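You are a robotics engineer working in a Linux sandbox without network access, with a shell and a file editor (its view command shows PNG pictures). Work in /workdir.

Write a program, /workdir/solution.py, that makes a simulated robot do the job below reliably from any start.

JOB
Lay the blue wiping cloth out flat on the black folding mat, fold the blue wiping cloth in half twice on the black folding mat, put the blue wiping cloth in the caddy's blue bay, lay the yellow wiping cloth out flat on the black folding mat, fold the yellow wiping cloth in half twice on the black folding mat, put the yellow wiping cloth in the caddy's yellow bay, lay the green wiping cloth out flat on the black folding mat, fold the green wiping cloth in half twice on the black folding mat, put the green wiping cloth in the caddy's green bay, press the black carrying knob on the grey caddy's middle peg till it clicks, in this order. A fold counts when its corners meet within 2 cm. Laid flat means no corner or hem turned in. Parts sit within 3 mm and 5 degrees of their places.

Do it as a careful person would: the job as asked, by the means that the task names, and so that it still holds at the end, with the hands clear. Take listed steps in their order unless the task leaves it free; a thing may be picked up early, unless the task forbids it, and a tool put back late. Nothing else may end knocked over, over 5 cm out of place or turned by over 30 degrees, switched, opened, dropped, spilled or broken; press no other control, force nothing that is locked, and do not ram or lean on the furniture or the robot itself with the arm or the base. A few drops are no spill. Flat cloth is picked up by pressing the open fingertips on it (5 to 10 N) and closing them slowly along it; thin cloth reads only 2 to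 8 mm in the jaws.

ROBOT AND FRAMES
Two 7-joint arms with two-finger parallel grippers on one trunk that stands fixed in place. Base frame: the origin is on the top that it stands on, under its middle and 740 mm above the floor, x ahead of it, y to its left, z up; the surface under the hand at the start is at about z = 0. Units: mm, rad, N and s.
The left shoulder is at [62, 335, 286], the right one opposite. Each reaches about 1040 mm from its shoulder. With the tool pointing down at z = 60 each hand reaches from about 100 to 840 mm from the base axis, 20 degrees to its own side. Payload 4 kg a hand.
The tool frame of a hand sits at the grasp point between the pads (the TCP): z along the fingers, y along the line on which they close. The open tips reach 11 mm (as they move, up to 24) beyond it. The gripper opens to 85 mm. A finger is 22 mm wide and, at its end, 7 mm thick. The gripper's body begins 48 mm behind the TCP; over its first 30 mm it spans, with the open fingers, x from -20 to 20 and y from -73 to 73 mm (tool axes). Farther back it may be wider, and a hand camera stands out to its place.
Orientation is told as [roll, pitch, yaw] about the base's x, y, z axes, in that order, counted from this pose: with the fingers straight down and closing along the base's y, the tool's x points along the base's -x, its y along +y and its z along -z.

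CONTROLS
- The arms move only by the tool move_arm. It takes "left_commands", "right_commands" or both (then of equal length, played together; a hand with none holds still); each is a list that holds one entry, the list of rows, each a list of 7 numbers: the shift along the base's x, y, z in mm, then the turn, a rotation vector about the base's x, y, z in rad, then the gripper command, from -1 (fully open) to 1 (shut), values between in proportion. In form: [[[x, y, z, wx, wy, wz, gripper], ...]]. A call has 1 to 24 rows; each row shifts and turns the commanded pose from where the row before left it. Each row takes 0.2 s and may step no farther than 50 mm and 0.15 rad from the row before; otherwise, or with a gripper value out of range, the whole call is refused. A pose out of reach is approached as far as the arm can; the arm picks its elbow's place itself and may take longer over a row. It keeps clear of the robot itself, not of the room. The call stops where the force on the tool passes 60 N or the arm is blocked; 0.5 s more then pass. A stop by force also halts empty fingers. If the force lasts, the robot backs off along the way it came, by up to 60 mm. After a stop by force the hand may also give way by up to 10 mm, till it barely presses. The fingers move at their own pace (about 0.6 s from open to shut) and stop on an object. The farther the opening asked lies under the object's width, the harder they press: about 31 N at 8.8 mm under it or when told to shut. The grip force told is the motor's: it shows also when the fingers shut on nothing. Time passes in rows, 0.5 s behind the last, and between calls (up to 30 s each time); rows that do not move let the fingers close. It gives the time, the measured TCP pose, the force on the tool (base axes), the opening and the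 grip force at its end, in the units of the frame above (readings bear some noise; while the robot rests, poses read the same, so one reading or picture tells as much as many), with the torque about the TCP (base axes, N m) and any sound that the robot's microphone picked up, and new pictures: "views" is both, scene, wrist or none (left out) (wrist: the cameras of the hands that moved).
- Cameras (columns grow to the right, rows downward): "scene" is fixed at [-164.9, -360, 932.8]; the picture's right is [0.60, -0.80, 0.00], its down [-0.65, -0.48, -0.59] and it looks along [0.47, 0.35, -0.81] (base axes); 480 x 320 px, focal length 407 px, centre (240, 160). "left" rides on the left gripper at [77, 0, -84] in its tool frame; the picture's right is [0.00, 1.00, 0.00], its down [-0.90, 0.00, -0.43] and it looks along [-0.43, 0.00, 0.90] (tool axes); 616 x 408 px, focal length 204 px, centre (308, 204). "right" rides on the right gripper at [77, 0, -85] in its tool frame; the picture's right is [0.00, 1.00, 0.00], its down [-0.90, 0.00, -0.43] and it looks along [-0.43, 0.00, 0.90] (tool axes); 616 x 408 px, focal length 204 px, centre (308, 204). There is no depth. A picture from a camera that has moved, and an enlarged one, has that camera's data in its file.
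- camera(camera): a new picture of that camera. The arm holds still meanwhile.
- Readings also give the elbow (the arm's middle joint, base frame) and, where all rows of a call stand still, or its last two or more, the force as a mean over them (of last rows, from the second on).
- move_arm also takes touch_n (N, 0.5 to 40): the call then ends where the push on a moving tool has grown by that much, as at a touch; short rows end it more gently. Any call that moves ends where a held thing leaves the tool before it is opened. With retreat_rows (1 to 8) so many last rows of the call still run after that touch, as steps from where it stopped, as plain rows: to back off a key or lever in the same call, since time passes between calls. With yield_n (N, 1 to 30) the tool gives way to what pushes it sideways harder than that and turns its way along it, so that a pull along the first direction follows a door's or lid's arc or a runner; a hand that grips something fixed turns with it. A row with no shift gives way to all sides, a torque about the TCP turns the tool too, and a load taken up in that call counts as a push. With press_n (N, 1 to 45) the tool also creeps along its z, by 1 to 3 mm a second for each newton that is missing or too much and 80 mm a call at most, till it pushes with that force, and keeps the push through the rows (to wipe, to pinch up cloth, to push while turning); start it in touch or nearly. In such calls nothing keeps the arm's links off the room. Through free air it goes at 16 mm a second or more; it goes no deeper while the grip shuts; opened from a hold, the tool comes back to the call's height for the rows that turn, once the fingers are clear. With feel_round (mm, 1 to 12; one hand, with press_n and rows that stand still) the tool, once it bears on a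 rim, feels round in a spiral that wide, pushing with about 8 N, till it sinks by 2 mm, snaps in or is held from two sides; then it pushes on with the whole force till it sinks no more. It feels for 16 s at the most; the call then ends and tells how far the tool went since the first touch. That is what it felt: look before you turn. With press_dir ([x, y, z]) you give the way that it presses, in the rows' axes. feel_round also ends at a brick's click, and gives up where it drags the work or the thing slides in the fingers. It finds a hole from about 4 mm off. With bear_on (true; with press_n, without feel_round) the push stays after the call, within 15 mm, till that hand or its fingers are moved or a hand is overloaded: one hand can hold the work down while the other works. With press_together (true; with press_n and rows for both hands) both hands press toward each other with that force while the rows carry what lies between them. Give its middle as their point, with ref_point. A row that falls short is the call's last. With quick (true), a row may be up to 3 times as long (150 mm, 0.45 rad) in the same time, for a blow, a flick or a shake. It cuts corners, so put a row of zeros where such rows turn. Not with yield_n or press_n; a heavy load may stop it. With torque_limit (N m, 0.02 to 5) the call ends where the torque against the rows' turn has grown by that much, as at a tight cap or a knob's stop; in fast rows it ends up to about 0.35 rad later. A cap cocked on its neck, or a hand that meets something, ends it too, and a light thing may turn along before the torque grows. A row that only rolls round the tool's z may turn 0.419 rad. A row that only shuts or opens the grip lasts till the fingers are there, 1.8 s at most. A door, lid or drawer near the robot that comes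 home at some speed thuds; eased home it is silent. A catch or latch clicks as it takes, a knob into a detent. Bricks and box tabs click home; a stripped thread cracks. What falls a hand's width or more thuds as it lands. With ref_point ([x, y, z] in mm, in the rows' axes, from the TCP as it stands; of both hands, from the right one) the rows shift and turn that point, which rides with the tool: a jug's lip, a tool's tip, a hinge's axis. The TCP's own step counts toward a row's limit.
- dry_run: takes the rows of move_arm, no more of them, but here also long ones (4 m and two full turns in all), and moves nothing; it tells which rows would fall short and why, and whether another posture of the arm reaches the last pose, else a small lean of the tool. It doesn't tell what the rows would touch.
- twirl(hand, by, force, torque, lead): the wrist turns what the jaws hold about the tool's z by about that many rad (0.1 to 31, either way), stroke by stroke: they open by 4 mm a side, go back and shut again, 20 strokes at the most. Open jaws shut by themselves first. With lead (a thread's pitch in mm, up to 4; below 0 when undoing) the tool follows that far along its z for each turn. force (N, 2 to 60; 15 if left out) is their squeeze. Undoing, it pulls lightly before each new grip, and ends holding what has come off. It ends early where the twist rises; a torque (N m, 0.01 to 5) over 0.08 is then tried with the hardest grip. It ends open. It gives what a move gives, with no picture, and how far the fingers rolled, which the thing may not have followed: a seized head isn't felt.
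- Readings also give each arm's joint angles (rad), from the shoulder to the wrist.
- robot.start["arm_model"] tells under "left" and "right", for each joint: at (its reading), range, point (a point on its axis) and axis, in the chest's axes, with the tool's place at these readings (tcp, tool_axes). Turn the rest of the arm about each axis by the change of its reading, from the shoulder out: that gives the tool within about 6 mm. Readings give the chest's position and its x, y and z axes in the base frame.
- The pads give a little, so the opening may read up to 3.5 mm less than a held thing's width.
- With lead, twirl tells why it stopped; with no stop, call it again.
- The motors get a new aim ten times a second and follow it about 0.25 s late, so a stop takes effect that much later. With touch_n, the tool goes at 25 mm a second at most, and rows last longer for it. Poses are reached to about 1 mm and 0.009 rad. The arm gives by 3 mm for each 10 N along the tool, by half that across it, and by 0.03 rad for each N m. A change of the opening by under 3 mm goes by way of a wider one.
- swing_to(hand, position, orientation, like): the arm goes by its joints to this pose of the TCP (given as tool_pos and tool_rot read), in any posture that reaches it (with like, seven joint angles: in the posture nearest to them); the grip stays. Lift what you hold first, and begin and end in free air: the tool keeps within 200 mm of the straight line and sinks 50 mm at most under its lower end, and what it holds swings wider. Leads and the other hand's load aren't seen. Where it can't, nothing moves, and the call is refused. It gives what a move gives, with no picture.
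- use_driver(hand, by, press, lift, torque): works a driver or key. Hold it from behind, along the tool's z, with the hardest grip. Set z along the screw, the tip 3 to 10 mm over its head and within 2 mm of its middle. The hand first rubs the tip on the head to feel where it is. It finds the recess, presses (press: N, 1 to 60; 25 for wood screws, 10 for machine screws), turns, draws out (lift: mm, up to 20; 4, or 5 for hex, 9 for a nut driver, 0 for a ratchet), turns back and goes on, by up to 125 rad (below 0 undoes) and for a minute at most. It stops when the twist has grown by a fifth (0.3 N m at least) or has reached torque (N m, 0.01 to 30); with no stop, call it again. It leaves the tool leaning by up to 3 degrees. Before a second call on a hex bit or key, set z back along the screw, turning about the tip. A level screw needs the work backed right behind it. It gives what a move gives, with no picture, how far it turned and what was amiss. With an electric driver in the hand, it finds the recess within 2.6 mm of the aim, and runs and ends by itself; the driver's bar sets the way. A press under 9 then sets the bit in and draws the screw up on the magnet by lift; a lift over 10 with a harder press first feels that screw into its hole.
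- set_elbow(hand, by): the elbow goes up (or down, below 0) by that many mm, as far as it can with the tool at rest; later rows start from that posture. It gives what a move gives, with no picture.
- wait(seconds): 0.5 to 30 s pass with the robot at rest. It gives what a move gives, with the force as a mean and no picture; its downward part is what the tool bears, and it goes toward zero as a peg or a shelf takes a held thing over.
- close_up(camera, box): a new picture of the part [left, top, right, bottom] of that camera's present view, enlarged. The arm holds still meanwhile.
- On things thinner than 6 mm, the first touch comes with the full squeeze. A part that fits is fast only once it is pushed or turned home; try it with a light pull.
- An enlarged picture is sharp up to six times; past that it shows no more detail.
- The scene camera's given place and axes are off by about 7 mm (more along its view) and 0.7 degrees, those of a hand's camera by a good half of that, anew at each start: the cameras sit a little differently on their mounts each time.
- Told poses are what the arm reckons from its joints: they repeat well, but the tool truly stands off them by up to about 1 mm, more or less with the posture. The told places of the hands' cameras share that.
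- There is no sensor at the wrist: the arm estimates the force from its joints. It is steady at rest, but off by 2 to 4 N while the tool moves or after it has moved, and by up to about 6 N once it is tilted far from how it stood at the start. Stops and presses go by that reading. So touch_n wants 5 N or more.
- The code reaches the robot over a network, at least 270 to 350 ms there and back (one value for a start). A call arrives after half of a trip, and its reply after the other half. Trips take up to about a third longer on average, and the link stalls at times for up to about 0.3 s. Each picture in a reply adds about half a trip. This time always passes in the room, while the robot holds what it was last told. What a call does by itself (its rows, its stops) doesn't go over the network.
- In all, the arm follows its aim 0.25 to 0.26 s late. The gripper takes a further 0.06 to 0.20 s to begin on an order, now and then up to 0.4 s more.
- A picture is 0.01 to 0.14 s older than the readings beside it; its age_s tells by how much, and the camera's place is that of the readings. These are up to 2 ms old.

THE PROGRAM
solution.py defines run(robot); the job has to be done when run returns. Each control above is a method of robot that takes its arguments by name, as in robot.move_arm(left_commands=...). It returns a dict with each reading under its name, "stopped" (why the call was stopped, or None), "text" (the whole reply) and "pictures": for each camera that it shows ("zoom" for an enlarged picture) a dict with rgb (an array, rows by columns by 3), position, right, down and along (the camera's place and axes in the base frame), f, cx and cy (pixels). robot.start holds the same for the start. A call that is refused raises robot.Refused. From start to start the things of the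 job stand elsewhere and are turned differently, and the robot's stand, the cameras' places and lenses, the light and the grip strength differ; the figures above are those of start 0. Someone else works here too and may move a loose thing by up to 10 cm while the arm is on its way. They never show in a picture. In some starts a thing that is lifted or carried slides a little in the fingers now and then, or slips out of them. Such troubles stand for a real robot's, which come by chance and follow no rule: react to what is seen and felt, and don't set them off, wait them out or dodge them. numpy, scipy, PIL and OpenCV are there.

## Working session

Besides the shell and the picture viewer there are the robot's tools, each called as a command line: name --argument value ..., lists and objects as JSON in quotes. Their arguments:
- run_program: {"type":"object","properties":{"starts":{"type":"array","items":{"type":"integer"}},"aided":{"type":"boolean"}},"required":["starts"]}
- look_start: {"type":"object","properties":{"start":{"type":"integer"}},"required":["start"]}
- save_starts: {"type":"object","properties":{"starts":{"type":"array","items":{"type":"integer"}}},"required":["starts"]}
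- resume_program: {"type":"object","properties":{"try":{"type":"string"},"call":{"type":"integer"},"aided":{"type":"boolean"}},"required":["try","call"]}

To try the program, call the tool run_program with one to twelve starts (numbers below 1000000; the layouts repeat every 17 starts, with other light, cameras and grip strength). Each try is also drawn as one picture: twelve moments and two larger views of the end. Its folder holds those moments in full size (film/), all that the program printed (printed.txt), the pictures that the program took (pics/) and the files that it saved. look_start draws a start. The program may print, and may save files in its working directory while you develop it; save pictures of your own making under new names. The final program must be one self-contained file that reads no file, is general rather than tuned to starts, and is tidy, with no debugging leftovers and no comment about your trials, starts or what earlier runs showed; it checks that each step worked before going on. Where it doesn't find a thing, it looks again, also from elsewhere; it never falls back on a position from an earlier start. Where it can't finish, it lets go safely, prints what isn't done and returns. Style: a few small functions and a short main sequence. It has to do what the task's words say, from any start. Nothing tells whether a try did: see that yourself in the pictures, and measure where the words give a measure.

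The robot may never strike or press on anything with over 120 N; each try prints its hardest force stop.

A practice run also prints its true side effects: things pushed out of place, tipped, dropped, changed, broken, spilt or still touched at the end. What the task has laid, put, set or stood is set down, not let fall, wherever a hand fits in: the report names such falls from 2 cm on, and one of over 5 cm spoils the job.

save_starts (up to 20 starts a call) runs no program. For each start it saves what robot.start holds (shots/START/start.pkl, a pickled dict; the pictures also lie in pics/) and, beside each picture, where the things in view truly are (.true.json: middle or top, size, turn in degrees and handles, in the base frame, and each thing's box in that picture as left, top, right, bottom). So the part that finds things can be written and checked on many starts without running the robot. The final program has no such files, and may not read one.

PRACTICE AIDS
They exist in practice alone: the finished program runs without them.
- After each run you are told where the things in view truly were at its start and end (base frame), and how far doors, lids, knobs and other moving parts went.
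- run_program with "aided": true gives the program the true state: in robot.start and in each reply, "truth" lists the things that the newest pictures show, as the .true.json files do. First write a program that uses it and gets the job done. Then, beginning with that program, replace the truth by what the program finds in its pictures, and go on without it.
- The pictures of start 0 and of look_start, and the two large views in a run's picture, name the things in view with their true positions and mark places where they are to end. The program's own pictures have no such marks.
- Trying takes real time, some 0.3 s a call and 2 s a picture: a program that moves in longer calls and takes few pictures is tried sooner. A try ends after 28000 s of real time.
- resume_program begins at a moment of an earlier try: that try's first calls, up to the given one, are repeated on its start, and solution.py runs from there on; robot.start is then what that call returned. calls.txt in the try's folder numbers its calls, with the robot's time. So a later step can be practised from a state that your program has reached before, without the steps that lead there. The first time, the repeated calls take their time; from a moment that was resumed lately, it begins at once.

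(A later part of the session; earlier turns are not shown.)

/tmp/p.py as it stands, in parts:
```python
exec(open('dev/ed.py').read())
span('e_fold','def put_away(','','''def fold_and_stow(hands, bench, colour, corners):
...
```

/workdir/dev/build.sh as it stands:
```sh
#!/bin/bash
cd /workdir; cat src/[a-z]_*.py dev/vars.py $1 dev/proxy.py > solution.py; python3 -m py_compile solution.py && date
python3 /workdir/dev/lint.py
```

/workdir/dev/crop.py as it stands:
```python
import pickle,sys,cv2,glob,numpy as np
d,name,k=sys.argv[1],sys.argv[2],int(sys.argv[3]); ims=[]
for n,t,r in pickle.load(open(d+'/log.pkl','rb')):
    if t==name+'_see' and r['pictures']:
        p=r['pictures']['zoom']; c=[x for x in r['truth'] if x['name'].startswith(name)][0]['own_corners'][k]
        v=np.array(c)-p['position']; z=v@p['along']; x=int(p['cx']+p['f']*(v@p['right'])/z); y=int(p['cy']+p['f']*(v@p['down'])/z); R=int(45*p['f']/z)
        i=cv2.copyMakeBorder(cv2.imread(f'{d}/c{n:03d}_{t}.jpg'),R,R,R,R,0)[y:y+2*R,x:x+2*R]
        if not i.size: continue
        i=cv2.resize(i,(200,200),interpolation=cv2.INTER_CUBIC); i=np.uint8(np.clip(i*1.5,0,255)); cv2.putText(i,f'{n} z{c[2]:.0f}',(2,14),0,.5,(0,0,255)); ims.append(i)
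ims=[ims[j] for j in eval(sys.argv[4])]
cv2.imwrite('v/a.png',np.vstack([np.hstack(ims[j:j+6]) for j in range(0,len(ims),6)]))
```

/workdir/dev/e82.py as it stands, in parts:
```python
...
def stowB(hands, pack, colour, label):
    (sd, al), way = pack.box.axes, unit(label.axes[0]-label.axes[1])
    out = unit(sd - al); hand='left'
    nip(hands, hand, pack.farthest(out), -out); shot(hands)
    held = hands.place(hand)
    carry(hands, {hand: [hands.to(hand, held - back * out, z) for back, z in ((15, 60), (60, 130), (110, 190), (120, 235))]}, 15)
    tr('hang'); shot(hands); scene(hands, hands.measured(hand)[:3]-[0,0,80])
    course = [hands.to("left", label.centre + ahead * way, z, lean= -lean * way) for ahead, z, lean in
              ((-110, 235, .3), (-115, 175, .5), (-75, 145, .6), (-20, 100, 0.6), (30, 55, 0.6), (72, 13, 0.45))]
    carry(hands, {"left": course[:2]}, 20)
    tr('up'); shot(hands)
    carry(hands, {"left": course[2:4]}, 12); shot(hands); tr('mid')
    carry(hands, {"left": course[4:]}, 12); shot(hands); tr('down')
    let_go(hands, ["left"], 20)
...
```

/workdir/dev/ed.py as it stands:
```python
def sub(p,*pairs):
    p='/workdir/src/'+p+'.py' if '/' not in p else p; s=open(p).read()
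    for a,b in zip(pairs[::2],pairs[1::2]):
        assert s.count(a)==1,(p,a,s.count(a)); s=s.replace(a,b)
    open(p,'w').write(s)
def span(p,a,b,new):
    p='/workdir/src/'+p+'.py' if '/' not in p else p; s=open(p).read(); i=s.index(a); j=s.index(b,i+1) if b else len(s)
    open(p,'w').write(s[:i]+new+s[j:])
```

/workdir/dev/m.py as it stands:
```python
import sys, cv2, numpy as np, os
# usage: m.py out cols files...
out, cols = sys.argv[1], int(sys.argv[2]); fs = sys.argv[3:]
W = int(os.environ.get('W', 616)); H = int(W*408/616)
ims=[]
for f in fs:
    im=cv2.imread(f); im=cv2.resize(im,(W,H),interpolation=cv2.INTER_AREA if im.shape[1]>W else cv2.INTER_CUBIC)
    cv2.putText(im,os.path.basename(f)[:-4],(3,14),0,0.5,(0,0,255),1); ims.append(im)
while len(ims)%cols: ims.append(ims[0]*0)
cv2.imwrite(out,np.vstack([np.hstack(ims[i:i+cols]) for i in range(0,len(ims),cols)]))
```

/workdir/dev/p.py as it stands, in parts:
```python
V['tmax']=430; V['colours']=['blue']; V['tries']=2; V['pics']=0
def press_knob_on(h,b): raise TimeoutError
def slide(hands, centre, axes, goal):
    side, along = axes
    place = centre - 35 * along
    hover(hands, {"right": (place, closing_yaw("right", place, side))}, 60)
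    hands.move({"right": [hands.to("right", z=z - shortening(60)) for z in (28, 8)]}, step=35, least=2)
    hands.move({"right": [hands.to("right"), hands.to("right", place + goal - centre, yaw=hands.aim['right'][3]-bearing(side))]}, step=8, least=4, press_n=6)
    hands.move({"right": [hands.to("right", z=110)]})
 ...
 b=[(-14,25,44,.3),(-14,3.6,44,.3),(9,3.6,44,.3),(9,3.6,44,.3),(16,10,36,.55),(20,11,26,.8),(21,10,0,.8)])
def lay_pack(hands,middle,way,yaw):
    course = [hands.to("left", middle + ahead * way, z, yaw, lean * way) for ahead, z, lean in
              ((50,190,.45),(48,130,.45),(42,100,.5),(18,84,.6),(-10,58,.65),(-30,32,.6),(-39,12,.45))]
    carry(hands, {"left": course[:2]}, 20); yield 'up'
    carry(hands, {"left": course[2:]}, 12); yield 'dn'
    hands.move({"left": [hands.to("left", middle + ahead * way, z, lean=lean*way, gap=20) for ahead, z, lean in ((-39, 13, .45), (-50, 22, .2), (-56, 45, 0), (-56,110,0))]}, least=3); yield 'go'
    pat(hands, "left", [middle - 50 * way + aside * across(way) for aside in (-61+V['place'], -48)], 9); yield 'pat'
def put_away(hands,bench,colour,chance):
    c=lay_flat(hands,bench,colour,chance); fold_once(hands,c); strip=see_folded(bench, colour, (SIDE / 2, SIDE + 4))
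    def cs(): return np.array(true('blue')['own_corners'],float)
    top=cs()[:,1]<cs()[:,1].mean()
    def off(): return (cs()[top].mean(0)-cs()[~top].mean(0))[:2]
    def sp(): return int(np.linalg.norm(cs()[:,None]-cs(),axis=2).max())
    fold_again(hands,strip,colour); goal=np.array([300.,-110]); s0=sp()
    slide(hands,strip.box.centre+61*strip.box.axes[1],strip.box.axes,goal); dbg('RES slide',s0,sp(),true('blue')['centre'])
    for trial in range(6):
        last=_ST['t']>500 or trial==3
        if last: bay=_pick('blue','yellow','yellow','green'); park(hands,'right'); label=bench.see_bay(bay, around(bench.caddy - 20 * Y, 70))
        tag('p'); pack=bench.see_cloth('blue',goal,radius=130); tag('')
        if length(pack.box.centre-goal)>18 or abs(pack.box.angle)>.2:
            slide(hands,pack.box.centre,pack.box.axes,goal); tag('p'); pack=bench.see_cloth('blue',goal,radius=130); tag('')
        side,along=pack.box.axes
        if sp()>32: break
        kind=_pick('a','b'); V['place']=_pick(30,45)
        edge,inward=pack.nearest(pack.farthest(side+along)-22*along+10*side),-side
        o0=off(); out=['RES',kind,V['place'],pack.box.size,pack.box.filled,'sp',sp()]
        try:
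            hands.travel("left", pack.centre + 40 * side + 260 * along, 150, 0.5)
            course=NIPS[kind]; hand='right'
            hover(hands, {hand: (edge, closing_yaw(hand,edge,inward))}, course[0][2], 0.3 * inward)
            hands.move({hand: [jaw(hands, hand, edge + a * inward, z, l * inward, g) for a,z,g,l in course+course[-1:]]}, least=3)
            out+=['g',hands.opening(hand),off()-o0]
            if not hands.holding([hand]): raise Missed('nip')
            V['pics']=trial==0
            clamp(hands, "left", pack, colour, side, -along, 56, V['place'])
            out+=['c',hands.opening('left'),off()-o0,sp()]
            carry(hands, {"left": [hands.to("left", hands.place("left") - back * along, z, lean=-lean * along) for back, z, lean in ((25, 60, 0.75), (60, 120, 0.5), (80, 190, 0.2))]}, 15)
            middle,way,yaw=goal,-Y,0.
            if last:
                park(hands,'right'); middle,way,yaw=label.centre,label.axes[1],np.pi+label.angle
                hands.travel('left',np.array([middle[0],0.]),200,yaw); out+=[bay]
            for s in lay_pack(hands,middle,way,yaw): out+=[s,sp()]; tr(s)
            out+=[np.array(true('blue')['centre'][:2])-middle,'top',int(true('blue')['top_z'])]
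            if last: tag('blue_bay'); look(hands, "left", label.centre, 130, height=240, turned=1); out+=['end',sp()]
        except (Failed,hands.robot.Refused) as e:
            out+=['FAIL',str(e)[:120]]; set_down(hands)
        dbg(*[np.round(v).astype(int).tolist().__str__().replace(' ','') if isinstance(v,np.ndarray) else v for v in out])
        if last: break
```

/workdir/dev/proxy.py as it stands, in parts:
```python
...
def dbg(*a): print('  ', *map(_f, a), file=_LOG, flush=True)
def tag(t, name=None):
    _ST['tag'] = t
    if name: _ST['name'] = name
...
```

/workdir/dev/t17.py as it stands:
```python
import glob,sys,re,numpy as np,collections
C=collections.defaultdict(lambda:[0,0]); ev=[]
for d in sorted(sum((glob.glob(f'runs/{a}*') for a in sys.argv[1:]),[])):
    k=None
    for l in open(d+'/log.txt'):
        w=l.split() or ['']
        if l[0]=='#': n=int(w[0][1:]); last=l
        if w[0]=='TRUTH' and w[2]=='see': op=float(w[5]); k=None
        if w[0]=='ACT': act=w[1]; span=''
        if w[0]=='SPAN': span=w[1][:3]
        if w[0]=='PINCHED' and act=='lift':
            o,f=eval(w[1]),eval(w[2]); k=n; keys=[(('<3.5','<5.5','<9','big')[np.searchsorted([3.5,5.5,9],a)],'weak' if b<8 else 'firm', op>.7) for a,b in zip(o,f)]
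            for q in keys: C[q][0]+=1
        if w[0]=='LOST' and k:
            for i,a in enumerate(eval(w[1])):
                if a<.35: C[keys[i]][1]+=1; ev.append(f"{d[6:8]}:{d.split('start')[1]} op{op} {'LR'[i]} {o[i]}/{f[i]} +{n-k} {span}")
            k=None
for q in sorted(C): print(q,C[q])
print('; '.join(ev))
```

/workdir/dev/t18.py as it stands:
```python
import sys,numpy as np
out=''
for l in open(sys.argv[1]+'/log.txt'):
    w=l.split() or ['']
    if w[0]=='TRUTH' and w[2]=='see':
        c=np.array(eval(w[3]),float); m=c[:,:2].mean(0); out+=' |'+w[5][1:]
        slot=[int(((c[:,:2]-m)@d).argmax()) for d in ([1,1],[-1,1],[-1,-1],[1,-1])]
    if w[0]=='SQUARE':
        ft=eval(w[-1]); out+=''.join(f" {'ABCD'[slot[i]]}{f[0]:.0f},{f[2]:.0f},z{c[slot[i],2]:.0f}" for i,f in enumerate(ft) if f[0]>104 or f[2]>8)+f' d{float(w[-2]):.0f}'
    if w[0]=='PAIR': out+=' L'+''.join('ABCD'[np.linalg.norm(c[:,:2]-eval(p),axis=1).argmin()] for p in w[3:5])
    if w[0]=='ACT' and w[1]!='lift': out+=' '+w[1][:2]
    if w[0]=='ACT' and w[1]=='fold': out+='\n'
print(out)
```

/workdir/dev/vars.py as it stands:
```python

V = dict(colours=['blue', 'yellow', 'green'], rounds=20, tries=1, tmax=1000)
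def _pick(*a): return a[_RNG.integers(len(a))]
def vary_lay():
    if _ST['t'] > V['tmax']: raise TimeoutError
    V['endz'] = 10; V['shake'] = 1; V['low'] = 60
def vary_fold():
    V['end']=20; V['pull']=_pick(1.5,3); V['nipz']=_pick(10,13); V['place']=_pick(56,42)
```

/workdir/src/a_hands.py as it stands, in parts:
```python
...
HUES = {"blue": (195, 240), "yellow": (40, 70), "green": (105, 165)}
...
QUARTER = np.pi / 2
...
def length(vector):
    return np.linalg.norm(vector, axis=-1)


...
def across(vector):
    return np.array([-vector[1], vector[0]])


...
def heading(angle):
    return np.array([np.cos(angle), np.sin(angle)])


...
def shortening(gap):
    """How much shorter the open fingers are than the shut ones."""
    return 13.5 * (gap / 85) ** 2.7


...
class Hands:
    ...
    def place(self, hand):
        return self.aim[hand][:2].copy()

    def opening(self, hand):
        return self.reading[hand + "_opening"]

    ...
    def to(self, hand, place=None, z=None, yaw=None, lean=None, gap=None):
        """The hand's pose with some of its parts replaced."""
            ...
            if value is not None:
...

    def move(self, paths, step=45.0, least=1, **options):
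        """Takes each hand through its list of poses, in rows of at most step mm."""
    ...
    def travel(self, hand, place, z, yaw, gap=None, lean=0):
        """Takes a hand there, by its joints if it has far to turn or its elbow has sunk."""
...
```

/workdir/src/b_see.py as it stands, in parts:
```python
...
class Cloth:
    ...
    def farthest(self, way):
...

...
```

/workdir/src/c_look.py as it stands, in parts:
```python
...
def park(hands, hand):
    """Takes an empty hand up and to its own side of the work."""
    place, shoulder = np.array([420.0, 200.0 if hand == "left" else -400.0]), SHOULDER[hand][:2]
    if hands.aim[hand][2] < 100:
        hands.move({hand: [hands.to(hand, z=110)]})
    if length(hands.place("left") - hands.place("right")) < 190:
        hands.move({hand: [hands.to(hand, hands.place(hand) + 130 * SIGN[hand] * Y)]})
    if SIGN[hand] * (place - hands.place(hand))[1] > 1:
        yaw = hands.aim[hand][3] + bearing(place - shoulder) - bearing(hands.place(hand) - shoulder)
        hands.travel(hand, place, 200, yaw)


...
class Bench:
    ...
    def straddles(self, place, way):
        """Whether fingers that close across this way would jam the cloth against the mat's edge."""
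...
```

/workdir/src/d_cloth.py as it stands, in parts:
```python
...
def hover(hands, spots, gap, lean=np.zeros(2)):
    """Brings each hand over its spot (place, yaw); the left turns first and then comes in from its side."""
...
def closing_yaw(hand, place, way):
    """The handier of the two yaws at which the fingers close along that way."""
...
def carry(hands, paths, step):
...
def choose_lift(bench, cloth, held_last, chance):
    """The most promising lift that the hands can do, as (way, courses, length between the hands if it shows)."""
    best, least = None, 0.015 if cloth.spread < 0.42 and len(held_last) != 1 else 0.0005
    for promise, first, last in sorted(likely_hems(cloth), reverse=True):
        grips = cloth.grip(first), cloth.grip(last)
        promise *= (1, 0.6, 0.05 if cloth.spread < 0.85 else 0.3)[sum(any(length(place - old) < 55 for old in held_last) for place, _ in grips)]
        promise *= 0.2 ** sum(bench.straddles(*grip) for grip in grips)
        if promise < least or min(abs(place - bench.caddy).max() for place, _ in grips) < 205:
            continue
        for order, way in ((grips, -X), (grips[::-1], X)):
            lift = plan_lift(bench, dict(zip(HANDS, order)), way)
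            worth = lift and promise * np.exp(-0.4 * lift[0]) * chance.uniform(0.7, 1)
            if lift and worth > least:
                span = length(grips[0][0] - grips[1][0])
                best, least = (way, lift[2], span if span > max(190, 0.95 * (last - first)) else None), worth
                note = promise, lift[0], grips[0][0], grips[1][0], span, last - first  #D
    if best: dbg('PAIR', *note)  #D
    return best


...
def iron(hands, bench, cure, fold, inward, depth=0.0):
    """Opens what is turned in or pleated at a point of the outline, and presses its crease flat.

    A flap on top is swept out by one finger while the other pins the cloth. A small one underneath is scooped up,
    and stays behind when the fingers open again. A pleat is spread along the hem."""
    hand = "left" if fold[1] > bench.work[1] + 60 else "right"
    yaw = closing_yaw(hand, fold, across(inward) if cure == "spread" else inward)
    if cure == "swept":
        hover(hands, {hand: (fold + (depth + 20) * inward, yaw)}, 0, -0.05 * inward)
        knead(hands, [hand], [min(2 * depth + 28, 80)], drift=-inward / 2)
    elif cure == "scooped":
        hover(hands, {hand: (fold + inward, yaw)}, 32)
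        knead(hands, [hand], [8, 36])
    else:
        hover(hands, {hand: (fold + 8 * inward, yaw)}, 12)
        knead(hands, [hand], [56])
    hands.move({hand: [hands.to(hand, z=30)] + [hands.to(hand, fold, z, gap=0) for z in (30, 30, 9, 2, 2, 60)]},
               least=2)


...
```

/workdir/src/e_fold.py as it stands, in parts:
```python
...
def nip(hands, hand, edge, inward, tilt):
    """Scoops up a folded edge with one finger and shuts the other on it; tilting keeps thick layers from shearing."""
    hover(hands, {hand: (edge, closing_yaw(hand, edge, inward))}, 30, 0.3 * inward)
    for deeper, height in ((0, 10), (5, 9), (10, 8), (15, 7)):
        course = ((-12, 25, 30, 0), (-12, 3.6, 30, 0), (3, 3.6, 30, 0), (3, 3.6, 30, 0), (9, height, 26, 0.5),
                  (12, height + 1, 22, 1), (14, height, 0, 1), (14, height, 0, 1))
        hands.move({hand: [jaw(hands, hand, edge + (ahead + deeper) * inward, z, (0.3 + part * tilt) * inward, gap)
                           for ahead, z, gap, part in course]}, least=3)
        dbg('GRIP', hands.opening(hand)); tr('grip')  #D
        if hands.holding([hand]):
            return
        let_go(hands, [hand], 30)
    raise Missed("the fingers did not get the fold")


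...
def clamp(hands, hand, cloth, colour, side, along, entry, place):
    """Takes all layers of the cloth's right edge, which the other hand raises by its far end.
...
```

View /workdir/v/a.png

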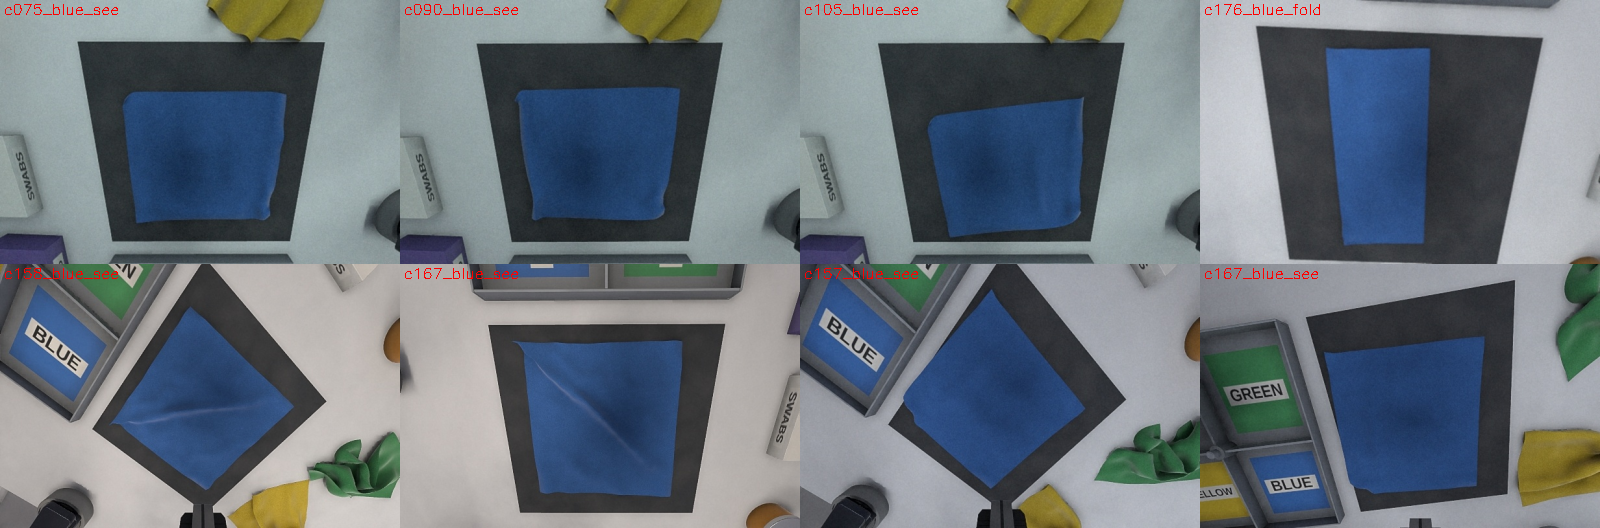

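```bash
cd /workdir && grep -h "RES F" runs/090*/log.txt | cut -c1-120; cat > dev/r.py <<'EOF'
V['colours']=['blue']
def press_knob_on(h,b): raise TimeoutError
def put_away(hands,bench,colour,chance):
    hands.travel("left", np.array([560.0, 280.0]), 200, QUARTER)
    for bay in HUES:
        middle=bench.caddy+bench.bays[bay]@bench.axes-22*X; way=Y
        hands.travel('right',np.array([330.,-150]),190,0.,0,.45*Y)
        dbg('RES',bay,middle)
        for ahead, z, lean in ((50,190,.45),(42,100,.5),(-10,58,.65),(-39,12,.45),(-50,12,0),(-56,110,0)):
            hands.move({'right':[hands.to('right',middle+ahead*way,z,0.,lean*way)]},step=20)
EOF
dev/build.sh dev/r.py
```

```text
   RES Fc [-14,-1] z 21 g 0.00 [0,-2] FAIL nip
   RES Fb [-8,-3] z 17 g 2.80 [0,0] c 2.30 [0,4] up [-2,6] laid [-6,6] sp 12 21
   RES Fc [-2,-6] z 18 g 2.00 [6,-4] c 2.30 [9,-4] up [5,-4] laid [7,-8] sp 20 28
   RES Fc [12,8] z 24 g 2.70 [0,-4] c 2.40 [1,-5] up [-10,-7] laid [-2,-12] sp 22 21
   RES Fb [11,-4] z 19 g 2.40 [1,-2] c 2.40 [4,0] up [-1,0] laid [0,-2] sp 21 21
   RES Fb [2,0] z 15 g 0.00 [0,0] FAIL nip
   RES Fc [2,0] z 14 g 3.10 [1,-1] c 2.40 [7,4] up [0,3] laid [0,5] sp 10 11
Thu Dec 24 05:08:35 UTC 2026
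```

run_program --starts '[14]' --aided true

```text
start 14: the program ran to its end; ended at 141 s after 50 calls; force stops 0; side effects: none; picture: runs/093_start14/film.png
truly, at the start (base frame, mm): blue wiping cloth middle [319.0, -78.0, 17.0], its own corners [[386.0, 1.0, 3.0], [354.0, -95.0, 3.0], [305.0, -214.0, 31.0], [276.0, -33.0, 3.0]], 40% lying open; black folding mat top [310.0, -95.0, 2.0], turned -90.0 degrees; yellow wiping cloth middle [195.0, -398.0, 15.0], its own corners [[142.0, -400.0, 20.0], [166.0, -466.0, 1.0], [321.0, -356.0, 1.0], [161.0, -288.0, 2.0]], 39% lying open; green wiping cloth middle [449.0, -397.0, 16.0], its own corners [[330.0, -329.0, 1.0], [484.0, -328.0, 1.0], [545.0, -393.0, 1.0], [457.0, -519.0, 7.0]], 41% lying open; caddy's green bay top [393.0, 165.0, 4.0], turned -90.0 degrees; black carrying knob middle [490.0, 304.0, 26.0], turned -108.0 degrees; hairnet box middle [620.0, -460.0, 35.0], turned -87.0 degrees; glove box middle [620.0, 140.0, 30.0], turned -93.0 degrees; hand paste tin middle [620.0, -260.0, 30.0], turned -90.0 degrees; grey caddy middle [310.0, 248.0, 27.0], turned -90.0 degrees; swab box middle [620.0, -70.0, 23.0], turned -91.0 degrees
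truly, at the end (base frame, mm): blue wiping cloth middle [319.0, -78.0, 17.0], its own corners [[386.0, 1.0, 3.0], [354.0, -95.0, 3.0], [305.0, -214.0, 31.0], [276.0, -33.0, 3.0]], 40% lying open; black folding mat top [310.0, -95.0, 2.0], turned -90.0 degrees; caddy's blue bay top [228.0, 165.0, 4.0], turned -90.0 degrees; yellow wiping cloth middle [195.0, -398.0, 15.0], its own corners [[142.0, -400.0, 20.0], [166.0, -466.0, 1.0], [321.0, -356.0, 1.0], [161.0, -288.0, 2.0]], 39% lying open; caddy's yellow bay top [228.0, 330.0, 4.0], turned -90.0 degrees; green wiping cloth middle [449.0, -397.0, 16.0], its own corners [[330.0, -329.0, 1.0], [484.0, -328.0, 1.0], [545.0, -393.0, 1.0], [457.0, -519.0, 7.0]], 41% lying open; caddy's green bay top [393.0, 165.0, 4.0], turned -90.0 degrees; black carrying knob middle [490.0, 304.0, 26.0], turned -108.0 degrees; grey caddy middle [310.0, 248.0, 27.0], turned -90.0 degrees; glove box middle [620.0, 140.0, 30.0], turned -93.0 degrees; swab box middle [620.0, -70.0, 23.0], turned -91.0 degrees
```

```bash
cd /workdir && grep -A40 "RES blue" runs/093*/log.txt | cut -c1-200
```

```text
   RES blue [205,163]
#30 [64] t=97.0 move_ caddy r=[205,201,211] y-0.0 F[-1,-1,-1] o=0.0/22.7 e[196,-196]
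#31 [66] t=98.9 move_ caddy r=[205,194,121] y0.0 F[1,-2,0] o=0.0/22.1 e[211,-153]
#32 [67] t=100.7 move_ caddy r=[205,138,78] y0.0 F[-2,0,-1] o=0.0/22.6 e[222,-141]
#33 [68] t=102.1 move_ caddy r=[205,115,34] y-0.0 F[0,0,0] o=0.0/22.8 e[214,-114]
#34 [69] t=103.9 move_ caddy r=[205,113,36] y0.0 F[0,-1,-2] o=0.0/22.1 e[198,-79]
#35 [71] t=105.9 move_ caddy r=[205,107,133] y-0.0 F[1,-1,0] o=0.0/22.4 e[182,-137]
#36 [73] t=109.1 move_ caddy r=[330,-161,211] y0.0 F[0,0,0] o=0.0/22.4 e[125,-421]
   RES yellow [204,332]
#37 [76] t=114.9 move_ caddy r=[222,295,211] y0.0 F[0,-1,0] o=0.0/23.0 e[213,-125]
#38 [77] t=116.3 move_ caddy r=[211,339,211] y0.0 F[0,-2,-1] o=0.0/22.7 e[208,-90]
   TEXT right hand out of reach, approached as far as the arm can: row 3 (row 3: the arm would meet the other arm; short by 13.0 mm and 0.0 rad)
#39 [78] t=117.8 move_ caddy r=[208,352,163] y0.0 F[0,-3,0] o=0.0/22.7 e[213,-70]
   TEXT right hand out of reach, approached as far as the arm can: row 3 (row 3: the arm would meet the other arm; short by 6.0 mm and 0.0 rad)
#40 [80] t=119.7 move_ caddy r=[204,307,77] y0.0 F[0,0,-1] o=0.0/22.2 e[210,-66]
#41 [81] t=121.1 move_ caddy r=[203,282,34] y-0.0 F[0,-1,-1] o=0.0/22.5 e[217,-49]
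#42 [83] t=122.9 move_ caddy r=[204,283,36] y0.0 F[-1,-1,0] o=0.0/22.6 e[198,7]
#43 [84] t=124.1 move_ caddy r=[204,281,60] y0.0 F[1,0,0] o=0.0/22.1 e[196,-1]
   TEXT right hand out of reach, approached as far as the arm can: row 2 (row 2: the arm would meet the other arm; short by 16.0 mm and 0.0 rad)
#44 [86] t=127.4 move_ caddy r=[330,-161,211] y0.0 F[0,-2,0] o=0.0/22.5 e[122,-419]
   RES green [374,164]
#45 [89] t=132.1 move_ caddy r=[374,205,213] y0.0 F[0,0,-1] o=0.0/22.5 e[290,-205]
#46 [91] t=133.9 move_ caddy r=[374,194,121] y-0.0 F[0,0,-1] o=0.0/22.9 e[324,-197]
#47 [92] t=135.7 move_ caddy r=[374,140,78] y-0.0 F[0,-2,0] o=0.0/22.5 e[368,-254]
#48 [93] t=137.1 move_ caddy r=[373,114,34] y0.0 F[0,-1,0] o=0.0/22.5 e[352,-209]
#49 [95] t=139.0 move_ caddy r=[373,114,36] y0.0 F[0,0,0] o=0.0/22.4 e[293,-105]
#50 [97] t=140.9 move_ caddy r=[374,108,134] y0.0 F[-2,-1,1] o=0.0/22.7 e[272,-146]
```

```bash
cd /workdir && grep -A200 "yellow_see" runs/091_start42/log.txt | grep -B3 -m6 "LOST" | cut -c1-210; python3 dev/t17.py 091 092 2>&1 | tail -12 | cut -c1-200
```

```text
   PINCHED [2.8,2] [6.3,5.6]
#162 [750] t=453.9 move_  l=[269,2,86] y1.4 F[0,-1,-1] o=2.5/5.4 e[230,191] r=[274,-195,88] y1.7 F[1,1,2] o=0.3/0.1 e[194,-298]
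   TEXT stopped in row 4 (right hand): the held thing left the tool; the commanded pose is now the measured one
   LOST [2.5,0.3] [5.4,0.1]
--
   PINCHED [3,10] [6,34]
#173 [801] t=482.2 move_  l=[376,-16,275] y-2.1 F[0,0,1] o=0.8/0.0 e[159,198] r=[372,-153,278] y1.6 F[1,-1,3] o=0.0/0.6 e[130,-324]
   TEXT stopped in row 11 (right hand): the held thing left the tool; the commanded pose is now the measured one
   LOST [0.8,0] [0,0.6]
--
   PINCHED [2,2] [34,12]
#186 [848] t=510.4 move_  l=[392,2,298] y-1.7 F[0,-1,0] o=2.0/34.3 e[151,194] r=[386,-159,302] y1.5 F[1,0,2] o=0.0/0.0 e[118,-304]
   TEXT stopped in row 13 (right hand): the held thing left the tool; the commanded pose is now the measured one
   LOST [2,0] [34,0]
--
   PINCHED [3.6,3.9] [6,11]
#198 [895] t=534.9 move_  l=[244,-12,128] y-1.4 F[2,-4,3] o=2.0/34.0 e[107,158] r=[354,-132,128] y1.5 F[1,2,4] o=0.8/0.1 e[187,-248]
   TEXT stopped in row 6 (right hand): the held thing left the tool; the commanded pose is now the measured one
   LOST [2,0.8] [34,0]
--
   PINCHED [2.8,3.9] [6,7.1]
#211 [949] t=565.5 move_  l=[340,6,101] y-2.6 F[1,0,0] o=2.8/5.4 e[244,198] r=[370,-158,102] y-2.8 F[1,0,2] o=0.0/27.3 e[236,-287]
   TEXT stopped in row 5 (right hand): the held thing left the tool; the commanded pose is now the measured one
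   LOST [2.8,0] [5,27]
--
   PINCHED [6.4,2.8] [4,10]
#225 [1019] t=599.4 move_  l=[434,-25,199] y-2.4 F[0,-2,3] o=2.0/33.8 e[243,194] r=[360,-135,199] y1.3 F[0,0,1] o=0.0/0.1 e[133,-257]
   TEXT stopped in row 8 (right hand): the held thing left the tool; the commanded pose is now the measured one
   LOST [2,0] [34,0]
('<3.5', 'weak', True) [27, 1]
('<5.5', 'firm', False) [5, 0]
('<5.5', 'firm', True) [2, 0]
('<5.5', 'weak', False) [8, 1]
('<5.5', 'weak', True) [2, 0]
('<9', 'firm', False) [8, 0]
('<9', 'firm', True) [2, 0]
('<9', 'weak', False) [15, 2]
('<9', 'weak', True) [14, 4]
('big', 'firm', False) [4, 1]
('big', 'firm', True) [1, 0]
91:36 op0.99 L 7.9/3 +1 ; 91:36 op0.91 R 7.7/3 +1 ; 91:36 op0.83 R 0.9/16 +3 154; 91:37 op0.87 R 6.7/2.9 +1 ; 91:38 op0.62 R 6/3.7 +1 ; 91:38 op0.91 L 8/5 +1 ; 91:42 op0.75 R 2/5.6 +1 ; 91:42 op0.42 R
```

```bash
cd /workdir && grep "TRUTH yellow see" runs/091_start42/log.txt | head -10 | cut -c1-130; W=400 python3 dev/m.py v/a.png 4 runs/091_start42/c{155,167,179,192,204,217,231,243}_yellow_see.jpg
```

```text
   TRUTH yellow see [[208,-341,13],[224,-433,9],[355,-283,1],[231,-246,1]] open 0.35 top 61 spread 199 c [262,-342,20] t 417
   TRUTH yellow see [[259,-215,3],[433,-189,3],[414,16,3],[256,26,3]] open 0.75 top 41 spread 278 c [362,-84,7] t 433
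   TRUTH yellow see [[303,-174,0],[442,-166,3],[436,42,3],[480,-20,33]] open 0.42 top 33 spread 253 c [419,-61,8] t 462
   TRUTH yellow see [[342,-157,0],[466,-78,3],[299,56,10],[256,-144,3]] open 0.59 top 38 spread 220 c [366,-84,12] t 492
   TRUTH yellow see [[342,-157,0],[342,15,3],[227,2,20],[297,-18,3]] open 0.31 top 44 spread 196 c [326,-52,14] t 521
   TRUTH yellow see [[342,-157,0],[347,27,13],[430,-31,7],[302,-30,6]] open 0.29 top 39 spread 184 c [352,-70,14] t 546
   TRUTH yellow see [[342,-157,0],[463,-1,28],[475,-17,3],[412,-2,3]] open 0.23 top 43 spread 197 c [401,-48,15] t 575
   TRUTH yellow see [[342,-157,0],[454,-85,17],[285,-15,13],[434,-29,17]] open 0.32 top 48 spread 182 c [357,-71,14] t 610
   TRUTH yellow see [[342,-157,0],[343,-30,2],[448,-8,15],[337,-5,3]] open 0.29 top 55 spread 182 c [356,-60,18] t 632
   TRUTH yellow see [[329,-180,9],[311,-101,6],[465,-33,10],[407,-35,22]] open 0.31 top 56 spread 200 c [353,-76,16] t 657
```

View /workdir/v/a.png

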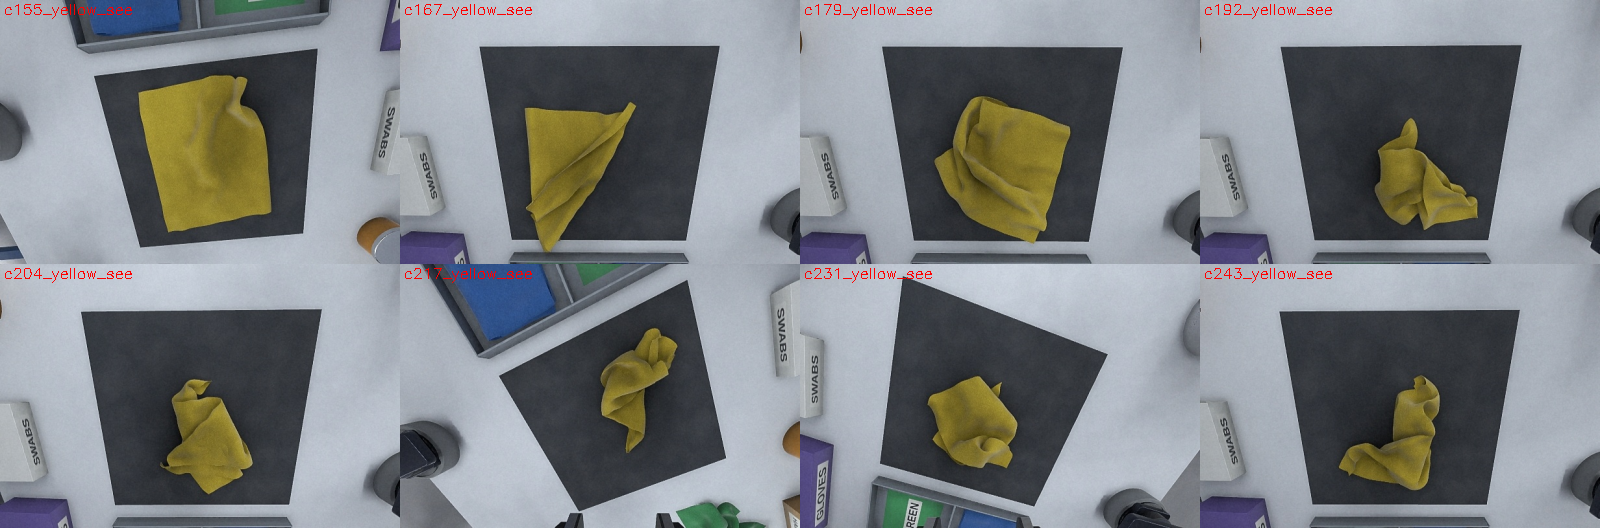

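```bash
cd /workdir && python3 dev/t18.py runs/091_start36 | sed -n 5,46p | cut -c1-150
```

```text
(no output)
```

```bash
cd /workdir && cat dev/t18.py; python3 dev/t18.py runs/091_start36 | wc; python3 dev/t18.py runs/091_start36 | cut -c1-150 | head -3
```

```text
import sys,numpy as np
out=''
for l in open(sys.argv[1]+'/log.txt'):
    w=l.split() or ['']
    if w[0]=='TRUTH' and w[2]=='see':
        c=np.array(eval(w[3]),float); m=c[:,:2].mean(0); out+=' |'+w[5][1:]
        slot=[int(((c[:,:2]-m)@d).argmax()) for d in ([1,1],[-1,1],[-1,-1],[1,-1])]
    if w[0]=='SQUARE':
        ft=eval(w[-1]); out+=''.join(f" {'ABCD'[slot[i]]}{f[0]:.0f},{f[2]:.0f},z{c[slot[i],2]:.0f}" for i,f in enumerate(ft) if f[0]>104 or f[2]>8)+f' d{float(w[-2]):.0f}'
    if w[0]=='PAIR': out+=' L'+''.join('ABCD'[np.linalg.norm(c[:,:2]-eval(p),axis=1).argmin()] for p in w[3:5])
    if w[0]=='ACT' and w[1]!='lift': out+=' '+w[1][:2]
    if w[0]=='ACT' and w[1]=='fold': out+='\n'
print(out)
      1     198    1211
 |.44 LCB |.66 LDC |.92 B132,12,z17 d5 LAD |.95 B137,12,z19 A98,9,z3 d3 LAD |.91 B136,11,z19 D127,10,z3 d4 sm |.91 B121,12,z12 D136,23,z3 d6 un |.90 B
```

```bash
cd /workdir && for d in 091_start36 092_start7 092_start49 091_start48; do python3 dev/t18.py runs/$d | head -1; echo; done; python3 dev/crop.py runs/091_start36 blue 1 "range(2,38)"
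```

```text
 |.44 LCB |.66 LDC |.92 B132,12,z17 d5 LAD |.95 B137,12,z19 A98,9,z3 d3 LAD |.91 B136,11,z19 D127,10,z3 d4 sm |.91 B121,12,z12 D136,23,z3 d6 un |.90 B133,16,z11 D121,11,z3 d7 un |.93 B135,17,z11 D125,12,z3 d6 sm |.97 B132,14,z11 D126,13,z3 d3 sm |.97 B129,12,z12 D126,13,z3 d3 to |.96 B123,13,z13 D124,12,z3 d3 to |.96 B130,13,z13 D123,12,z3 d3 sm |.96 B133,12,z12 D119,11,z3 d3 LAD |.93 B130,12,z13 d8 LBA |.95 B118,5,z15 d5 sm |.98 B131,13,z13 d3 to |.98 B138,12,z12 d3 sm |.97 B131,11,z12 d4 un |.97 B139,12,z12 d2 sm |.97 B129,11,z12 d3 LDC |.96 B116,14,z14 d8 to |.97 B124,11,z13 d8 sm |.97 B126,11,z13 d4 un |.98 B138,12,z12 d3 sm |.98 B131,14,z12 d3 LDC |.92 C105,6,z3 B121,12,z11 d4 to |.92 C121,1,z3 B128,10,z13 d4 sm |.98 B129,12,z13 d9 sp |.99 B129,11,z13 d3 sm |.00 B129,12,z12 d3 un |.99 B133,14,z11 d2 sm |.99 B132,13,z12 d2 LAD |.96 B132,11,z12 d2 LDC |.92 C135,10,z3 B128,14,z12 d3 to |.92 C112,6,z3 B124,11,z12 d2 sm |.96 C125,4,z3 B128,11,z12 d5 un |.98 B128,14,z11 d2 sm |.99 C106,4,z3 B130,12,z11 d2 LAD |.90 A127,6,z1 A142,14,z1 C106,6,z3 B132,16,z12 d4 LBA |.91 d7 LDC |.51 LBD |.49 LCD |.60 LBC |.83 D107,1,z3 d6 LDA |.31 LCD |.76 D118,-3,z3 d6 LAB |.86 d3 sm |.93 C109,4,z15 d10 sm |.94

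 |.41 LDC |.88 d5 sm |.92 d4 sm |.97 D122,22,z3 d2 to |.97 D117,19,z3 d2 sm |.98 D118,23,z3 d2 LBA |.93 D115,9,z3 B112,10,z5 d3 LDC |.97 d5 sm |.98 D105,9,z3 d5 sm |.99 D114,12,z3 d5 un |.98 D115,15,z3 d5 sm |.97 D112,15,z3 d6 sp |.99 D125,18,z3 d4 to |.99

 |.34 LCA |.26 LCD |.34 LAB |.96 B100,14,z3 A96,10,z3 d3 sm |.97 B108,12,z3 d3 un |.96 B109,14,z3 d2 sm |.97 B110,15,z3 d3 to |.97 B113,12,z3 d3 sm |.97 B112,12,z3 d4 LCD |.96 d4 sm |.94 d2 to |.94 d6 sm |.95

 |.40 LDC |.71 LCB |.96 d6 sm |.98 d4 to |.98 d5 sm |.98 B107,7,z3 d3 un |.97 d6 sm |.98 B106,7,z3 d4 LAD |.94 B107,7,z3 A106,12,z22 d3 sm |.99 B109,6,z3 d2 fo
```

View /workdir/v/a.png

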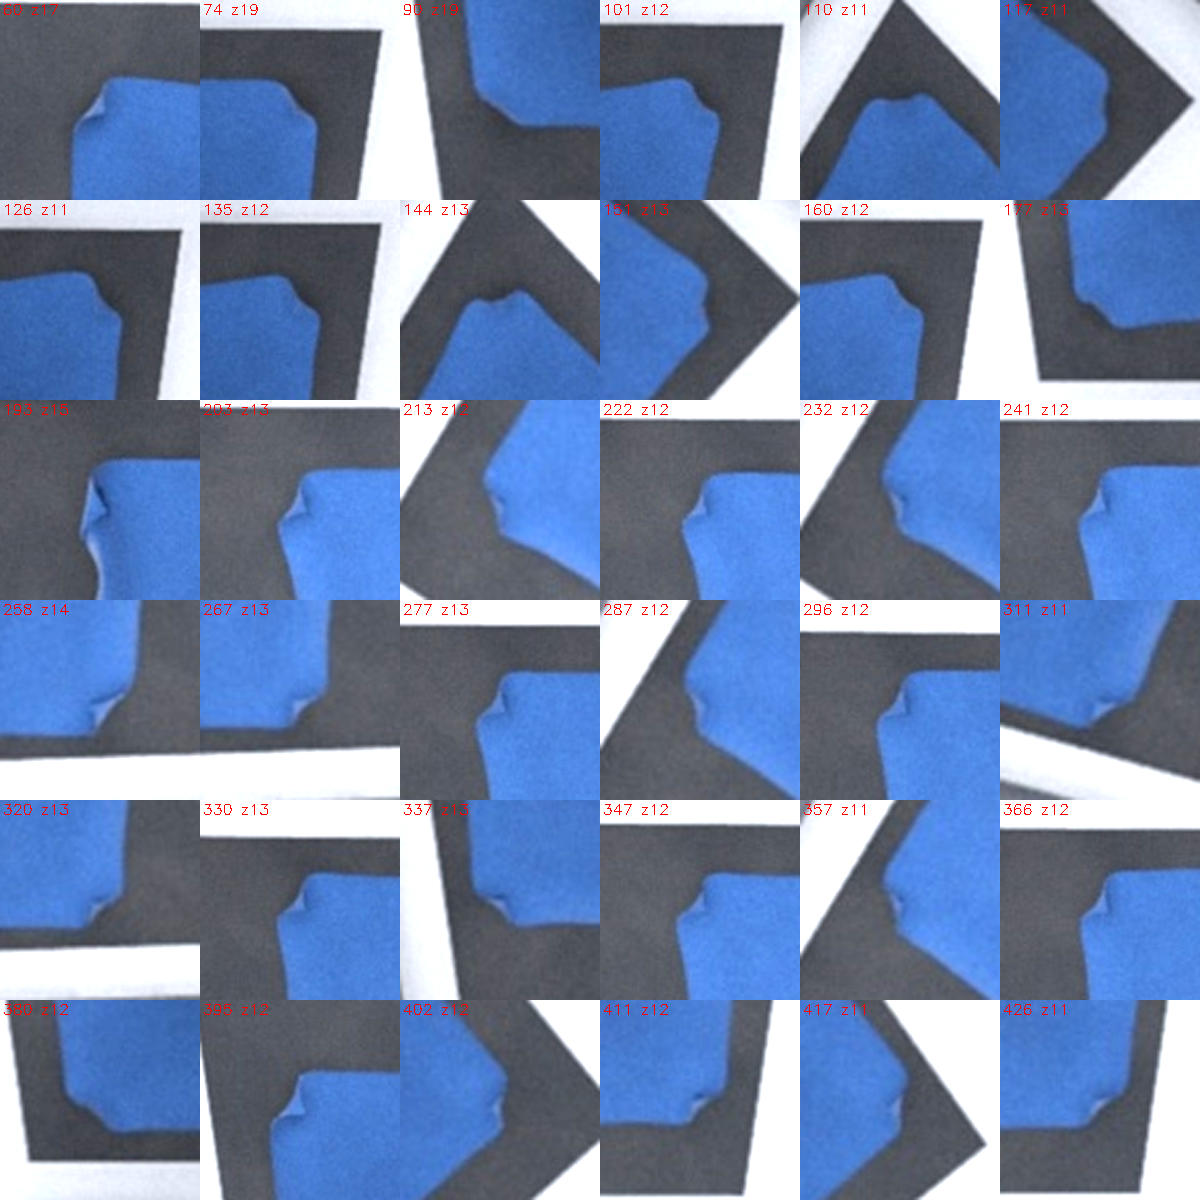

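```bash
cd /workdir; cat > /tmp/a.py <<'EOF'
import glob,numpy as np,collections
S=collections.defaultdict(lambda:[0,0])
for d in sorted(sum((glob.glob(f'runs/{a}*') for a in ('085','086','087','088','089','090','091','092')),[])):
    prev=None; acts={}
    for l in open(d+'/log.txt'):
        w=l.split() or ['']
        if w[0]=='TRUTH' and w[2]=='see':
            c=np.array(eval(w[3]),float); m=c[:,:2].mean(0); slot=[int(((c[:,:2]-m)@q).argmax()) for q in ([1,1],[-1,1],[-1,-1],[1,-1])]; old,oa=prev,acts; prev=None; acts={}
        if w[0]=='SQUARE':
            ft=eval(w[-1]); prev={slot[i]:(not(68<f[0]<112 and f[1]<4 and f[2]<11),f[2],c[slot[i],2]) for i,f in enumerate(ft)}
            if old:
                for k,a in oa.items():
                    if k in old and k in prev and old[k][0]:
                        key=('top' if old[k][2]>4.5 else 'under','neg' if old[k][1]<6 else 'small' if old[k][1]<16 else 'big',a); S[key][0]+=1; S[key][1]+=not prev[k][0]
        if w[0]=='PAIR':
            acts={k:'hung' for k in range(4)}
            for p in w[3:5]: acts[int(np.linalg.norm(c[:,:2]-eval(p),axis=1).argmin())]='held'
        if w[0]=='ACT' and w[1]=='smooth': acts={slot[int(w[2])+k]:'smooth' for k in (0,2)}
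        if w[0]=='ACT' and w[1] in('top','under'): acts={slot[int(w[2])]:{'top':'swept','under':'scooped'}[w[1]]}
for k in sorted(S): print(k,S[k])
EOF
python3 /tmp/a.py
```

```text
('top', 'big', 'held') [3, 3]
('top', 'big', 'hung') [3, 1]
('top', 'big', 'smooth') [1, 1]
('top', 'big', 'swept') [6, 5]
('top', 'neg', 'held') [3, 2]
('top', 'neg', 'hung') [16, 13]
('top', 'neg', 'scooped') [2, 0]
('top', 'neg', 'smooth') [36, 26]
('top', 'neg', 'swept') [3, 1]
('top', 'small', 'held') [16, 1]
('top', 'small', 'hung') [32, 8]
('top', 'small', 'scooped') [12, 1]
('top', 'small', 'smooth') [40, 10]
('top', 'small', 'swept') [22, 10]
('under', 'big', 'held') [6, 0]
('under', 'big', 'hung') [16, 10]
('under', 'big', 'smooth') [8, 1]
('under', 'big', 'swept') [2, 0]
('under', 'neg', 'held') [5, 5]
('under', 'neg', 'hung') [20, 17]
('under', 'neg', 'scooped') [2, 2]
('under', 'neg', 'smooth') [24, 24]
('under', 'small', 'held') [11, 6]
('under', 'small', 'hung') [30, 16]
('under', 'small', 'scooped') [10, 1]
('under', 'small', 'smooth') [33, 7]
('under', 'small', 'swept') [15, 6]
```

```bash
cd /workdir && cat > /tmp/e.py <<'EOF'
exec(open('dev/ed.py').read())
sub('d_cloth','''        promise *= 0.2 ** sum(bench.straddles(*grip) for grip in grips)
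''','''        span = length(grips[0][0] - grips[1][0])
        shortened = cloth.box.filled > 0.85 and span < cloth.box.size.max() - 72
        promise *= 0.2 ** (shortened + sum(bench.straddles(*grip) for grip in grips))
''','''                span = length(grips[0][0] - grips[1][0])
''','','[min(2 * depth + 28, 80)]','12 * [depth + 19] + [min(2 * depth + 28, 80)]')
sub('e_fold','''    hover(hands, {hand: (edge, closing_yaw(hand, edge, inward))}, 30, 0.3 * inward)
    for deeper, height in ((0, 10), (5, 9), (10, 8), (15, 7)):
        course = ((-12, 25, 30, 0), (-12, 3.6, 30, 0), (3, 3.6, 30, 0), (3, 3.6, 30, 0), (9, height, 26, 0.5),''',
'''    hover(hands, {hand: (edge, closing_yaw(hand, edge, inward))}, 30, 0.3 * inward)
    for deeper, height, wide, low in ((0, 10, 30, 3.6), (5, 9, 44, 3), (10, 8, 44, 2.5), (15, 7, 44, 2)):
        course = ((-12, 25, wide, 0), (-12, low, wide, 0), (3, low, wide, 0), (3, low, wide, 0), (9, height, 26, 0.5),''')
s=open('dev/p.py').read()
a=s.index('def slide'); b=s.index('def lay_pack')
s=s[:a]+'''def slide(hands, centre, turn, goal):
    hover(hands, {"right": (centre, -2.1 - turn / 2)}, 70)
    hands.move({"right": [hands.to("right", z=z - shortening(70)) for z in (28, 8)]}, step=35, least=2)
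    hands.move({"right": [hands.to("right"), hands.to("right", goal, yaw=hands.aim['right'][3] + turn)]}, step=8, least=4, press_n=6)
    hands.move({"right": [hands.to("right", z=110)]})
NIPS=dict(a=[(-14,25,56,.3),(-14,3.3,56,.3),(4,3.3,56,.3),(4,3.3,56,.3),(10,10,44,.6),(15,11,28,.9),(16,10,0,.9)],
 b=[(-14,25,56,.3),(-14,3.3,56,.3),(7,3.3,56,.3),(7,3.3,56,.3),(13,11,44,.65),(17,11,28,1),(28,11,28,1),(28,11,0,1)])
'''+s[b:]
a=s.index('def lay_pack'); b=s.index('def put_away')
s=s[:a]+s[a:b].replace('"left"','"right"').replace("def lay_pack(hands,middle,way,yaw):\n","def lay_pack(hands,centre,way,yaw):\n    middle=centre+(61-V['place'])*across(way)\n").replace("[middle - 50 * way + aside * across(way) for aside in (-61+V['place'], -48)]","[middle - 50 * way, centre - 50 * way + 48 * across(way)]")+s[b:]
for o,n in [("goal=np.array([300.,-110])","goal=np.array([315.,-70])"),("strip.box.axes[1],strip.box.axes,goal)","strip.box.axes[1],QUARTER+.5-strip.box.angle,goal)"),
 ("abs(pack.box.angle)>.2","abs(pack.box.angle-.5)>.2"),("slide(hands,pack.box.centre,pack.box.axes,goal)","slide(hands,pack.box.centre,(.5-pack.box.angle+QUARTER/2)%QUARTER-QUARTER/2,goal)"),
 ("pack.farthest(side+along)-22*along+10*side","pack.farthest(side-along)+22*along+10*side"),
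 ('''            hands.travel("left", pack.centre + 40 * side + 260 * along, 150, 0.5)\n''','''            hands.travel("right", np.array([420.,-400]), 170, 0.)\n'''),("hand='right'","hand='left'"),
 ('''clamp(hands, "left", pack, colour, side, -along, 56, V['place'])''','''clamp(hands, "right", pack, colour, side, along, V['entry'], V['place'])'''),
 ("V['place']=_pick(30,45)","V['place']=_pick(32,46); V['entry']=_pick(60,72)"),("kind,V['place'],","kind,V['entry'],V['place'],pack.box.angle,"),("'c',hands.opening('left')","'c',hands.opening('right')"),
 ('''            carry(hands, {"left": [hands.to("left", hands.place("left") - back * along, z, lean=-lean * along) for back, z, lean in ((25, 60, 0.75), (60, 120, 0.5), (80, 190, 0.2))]}, 15)''',
  '''            hands.travel("left", np.array([470.,280]), 400, QUARTER)
            carry(hands, {"right": [hands.to("right", hands.place("right") + back * along, z, lean=lean * along) for back, z, lean in ((25, 60, 0.75), (60, 120, 0.6), (80, 190, 0.45))]}, 15)'''),
 ("goal,-Y,0.","goal,across(heading(.5)),.5"),("park(hands,'right'); middle,way,yaw=label.centre,label.axes[1],np.pi+label.angle","middle,way,yaw=label.centre,label.axes[1],label.angle"),
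 ("hands.travel('left',np.array([middle[0],0.]),200,yaw); ",""),("if last: tag('blue_bay');","if last: park(hands,'right'); tag('blue_bay');"),("V['tmax']=430","V['tmax']=400"),("_ST['t']>500 or trial==3","_ST['t']>440 or trial==2")]:
    assert o in s,o; s=s.replace(o,n)
open('dev/p.py','w').write(s)
EOF
python3 /tmp/e.py; sed -i 's/^    if SIGN\[hand\] \* (place - hands.place(hand))\[1\] > 1:/&/' src/c_look.py; dev/build.sh dev/p.py
```

```text
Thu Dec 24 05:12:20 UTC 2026
```

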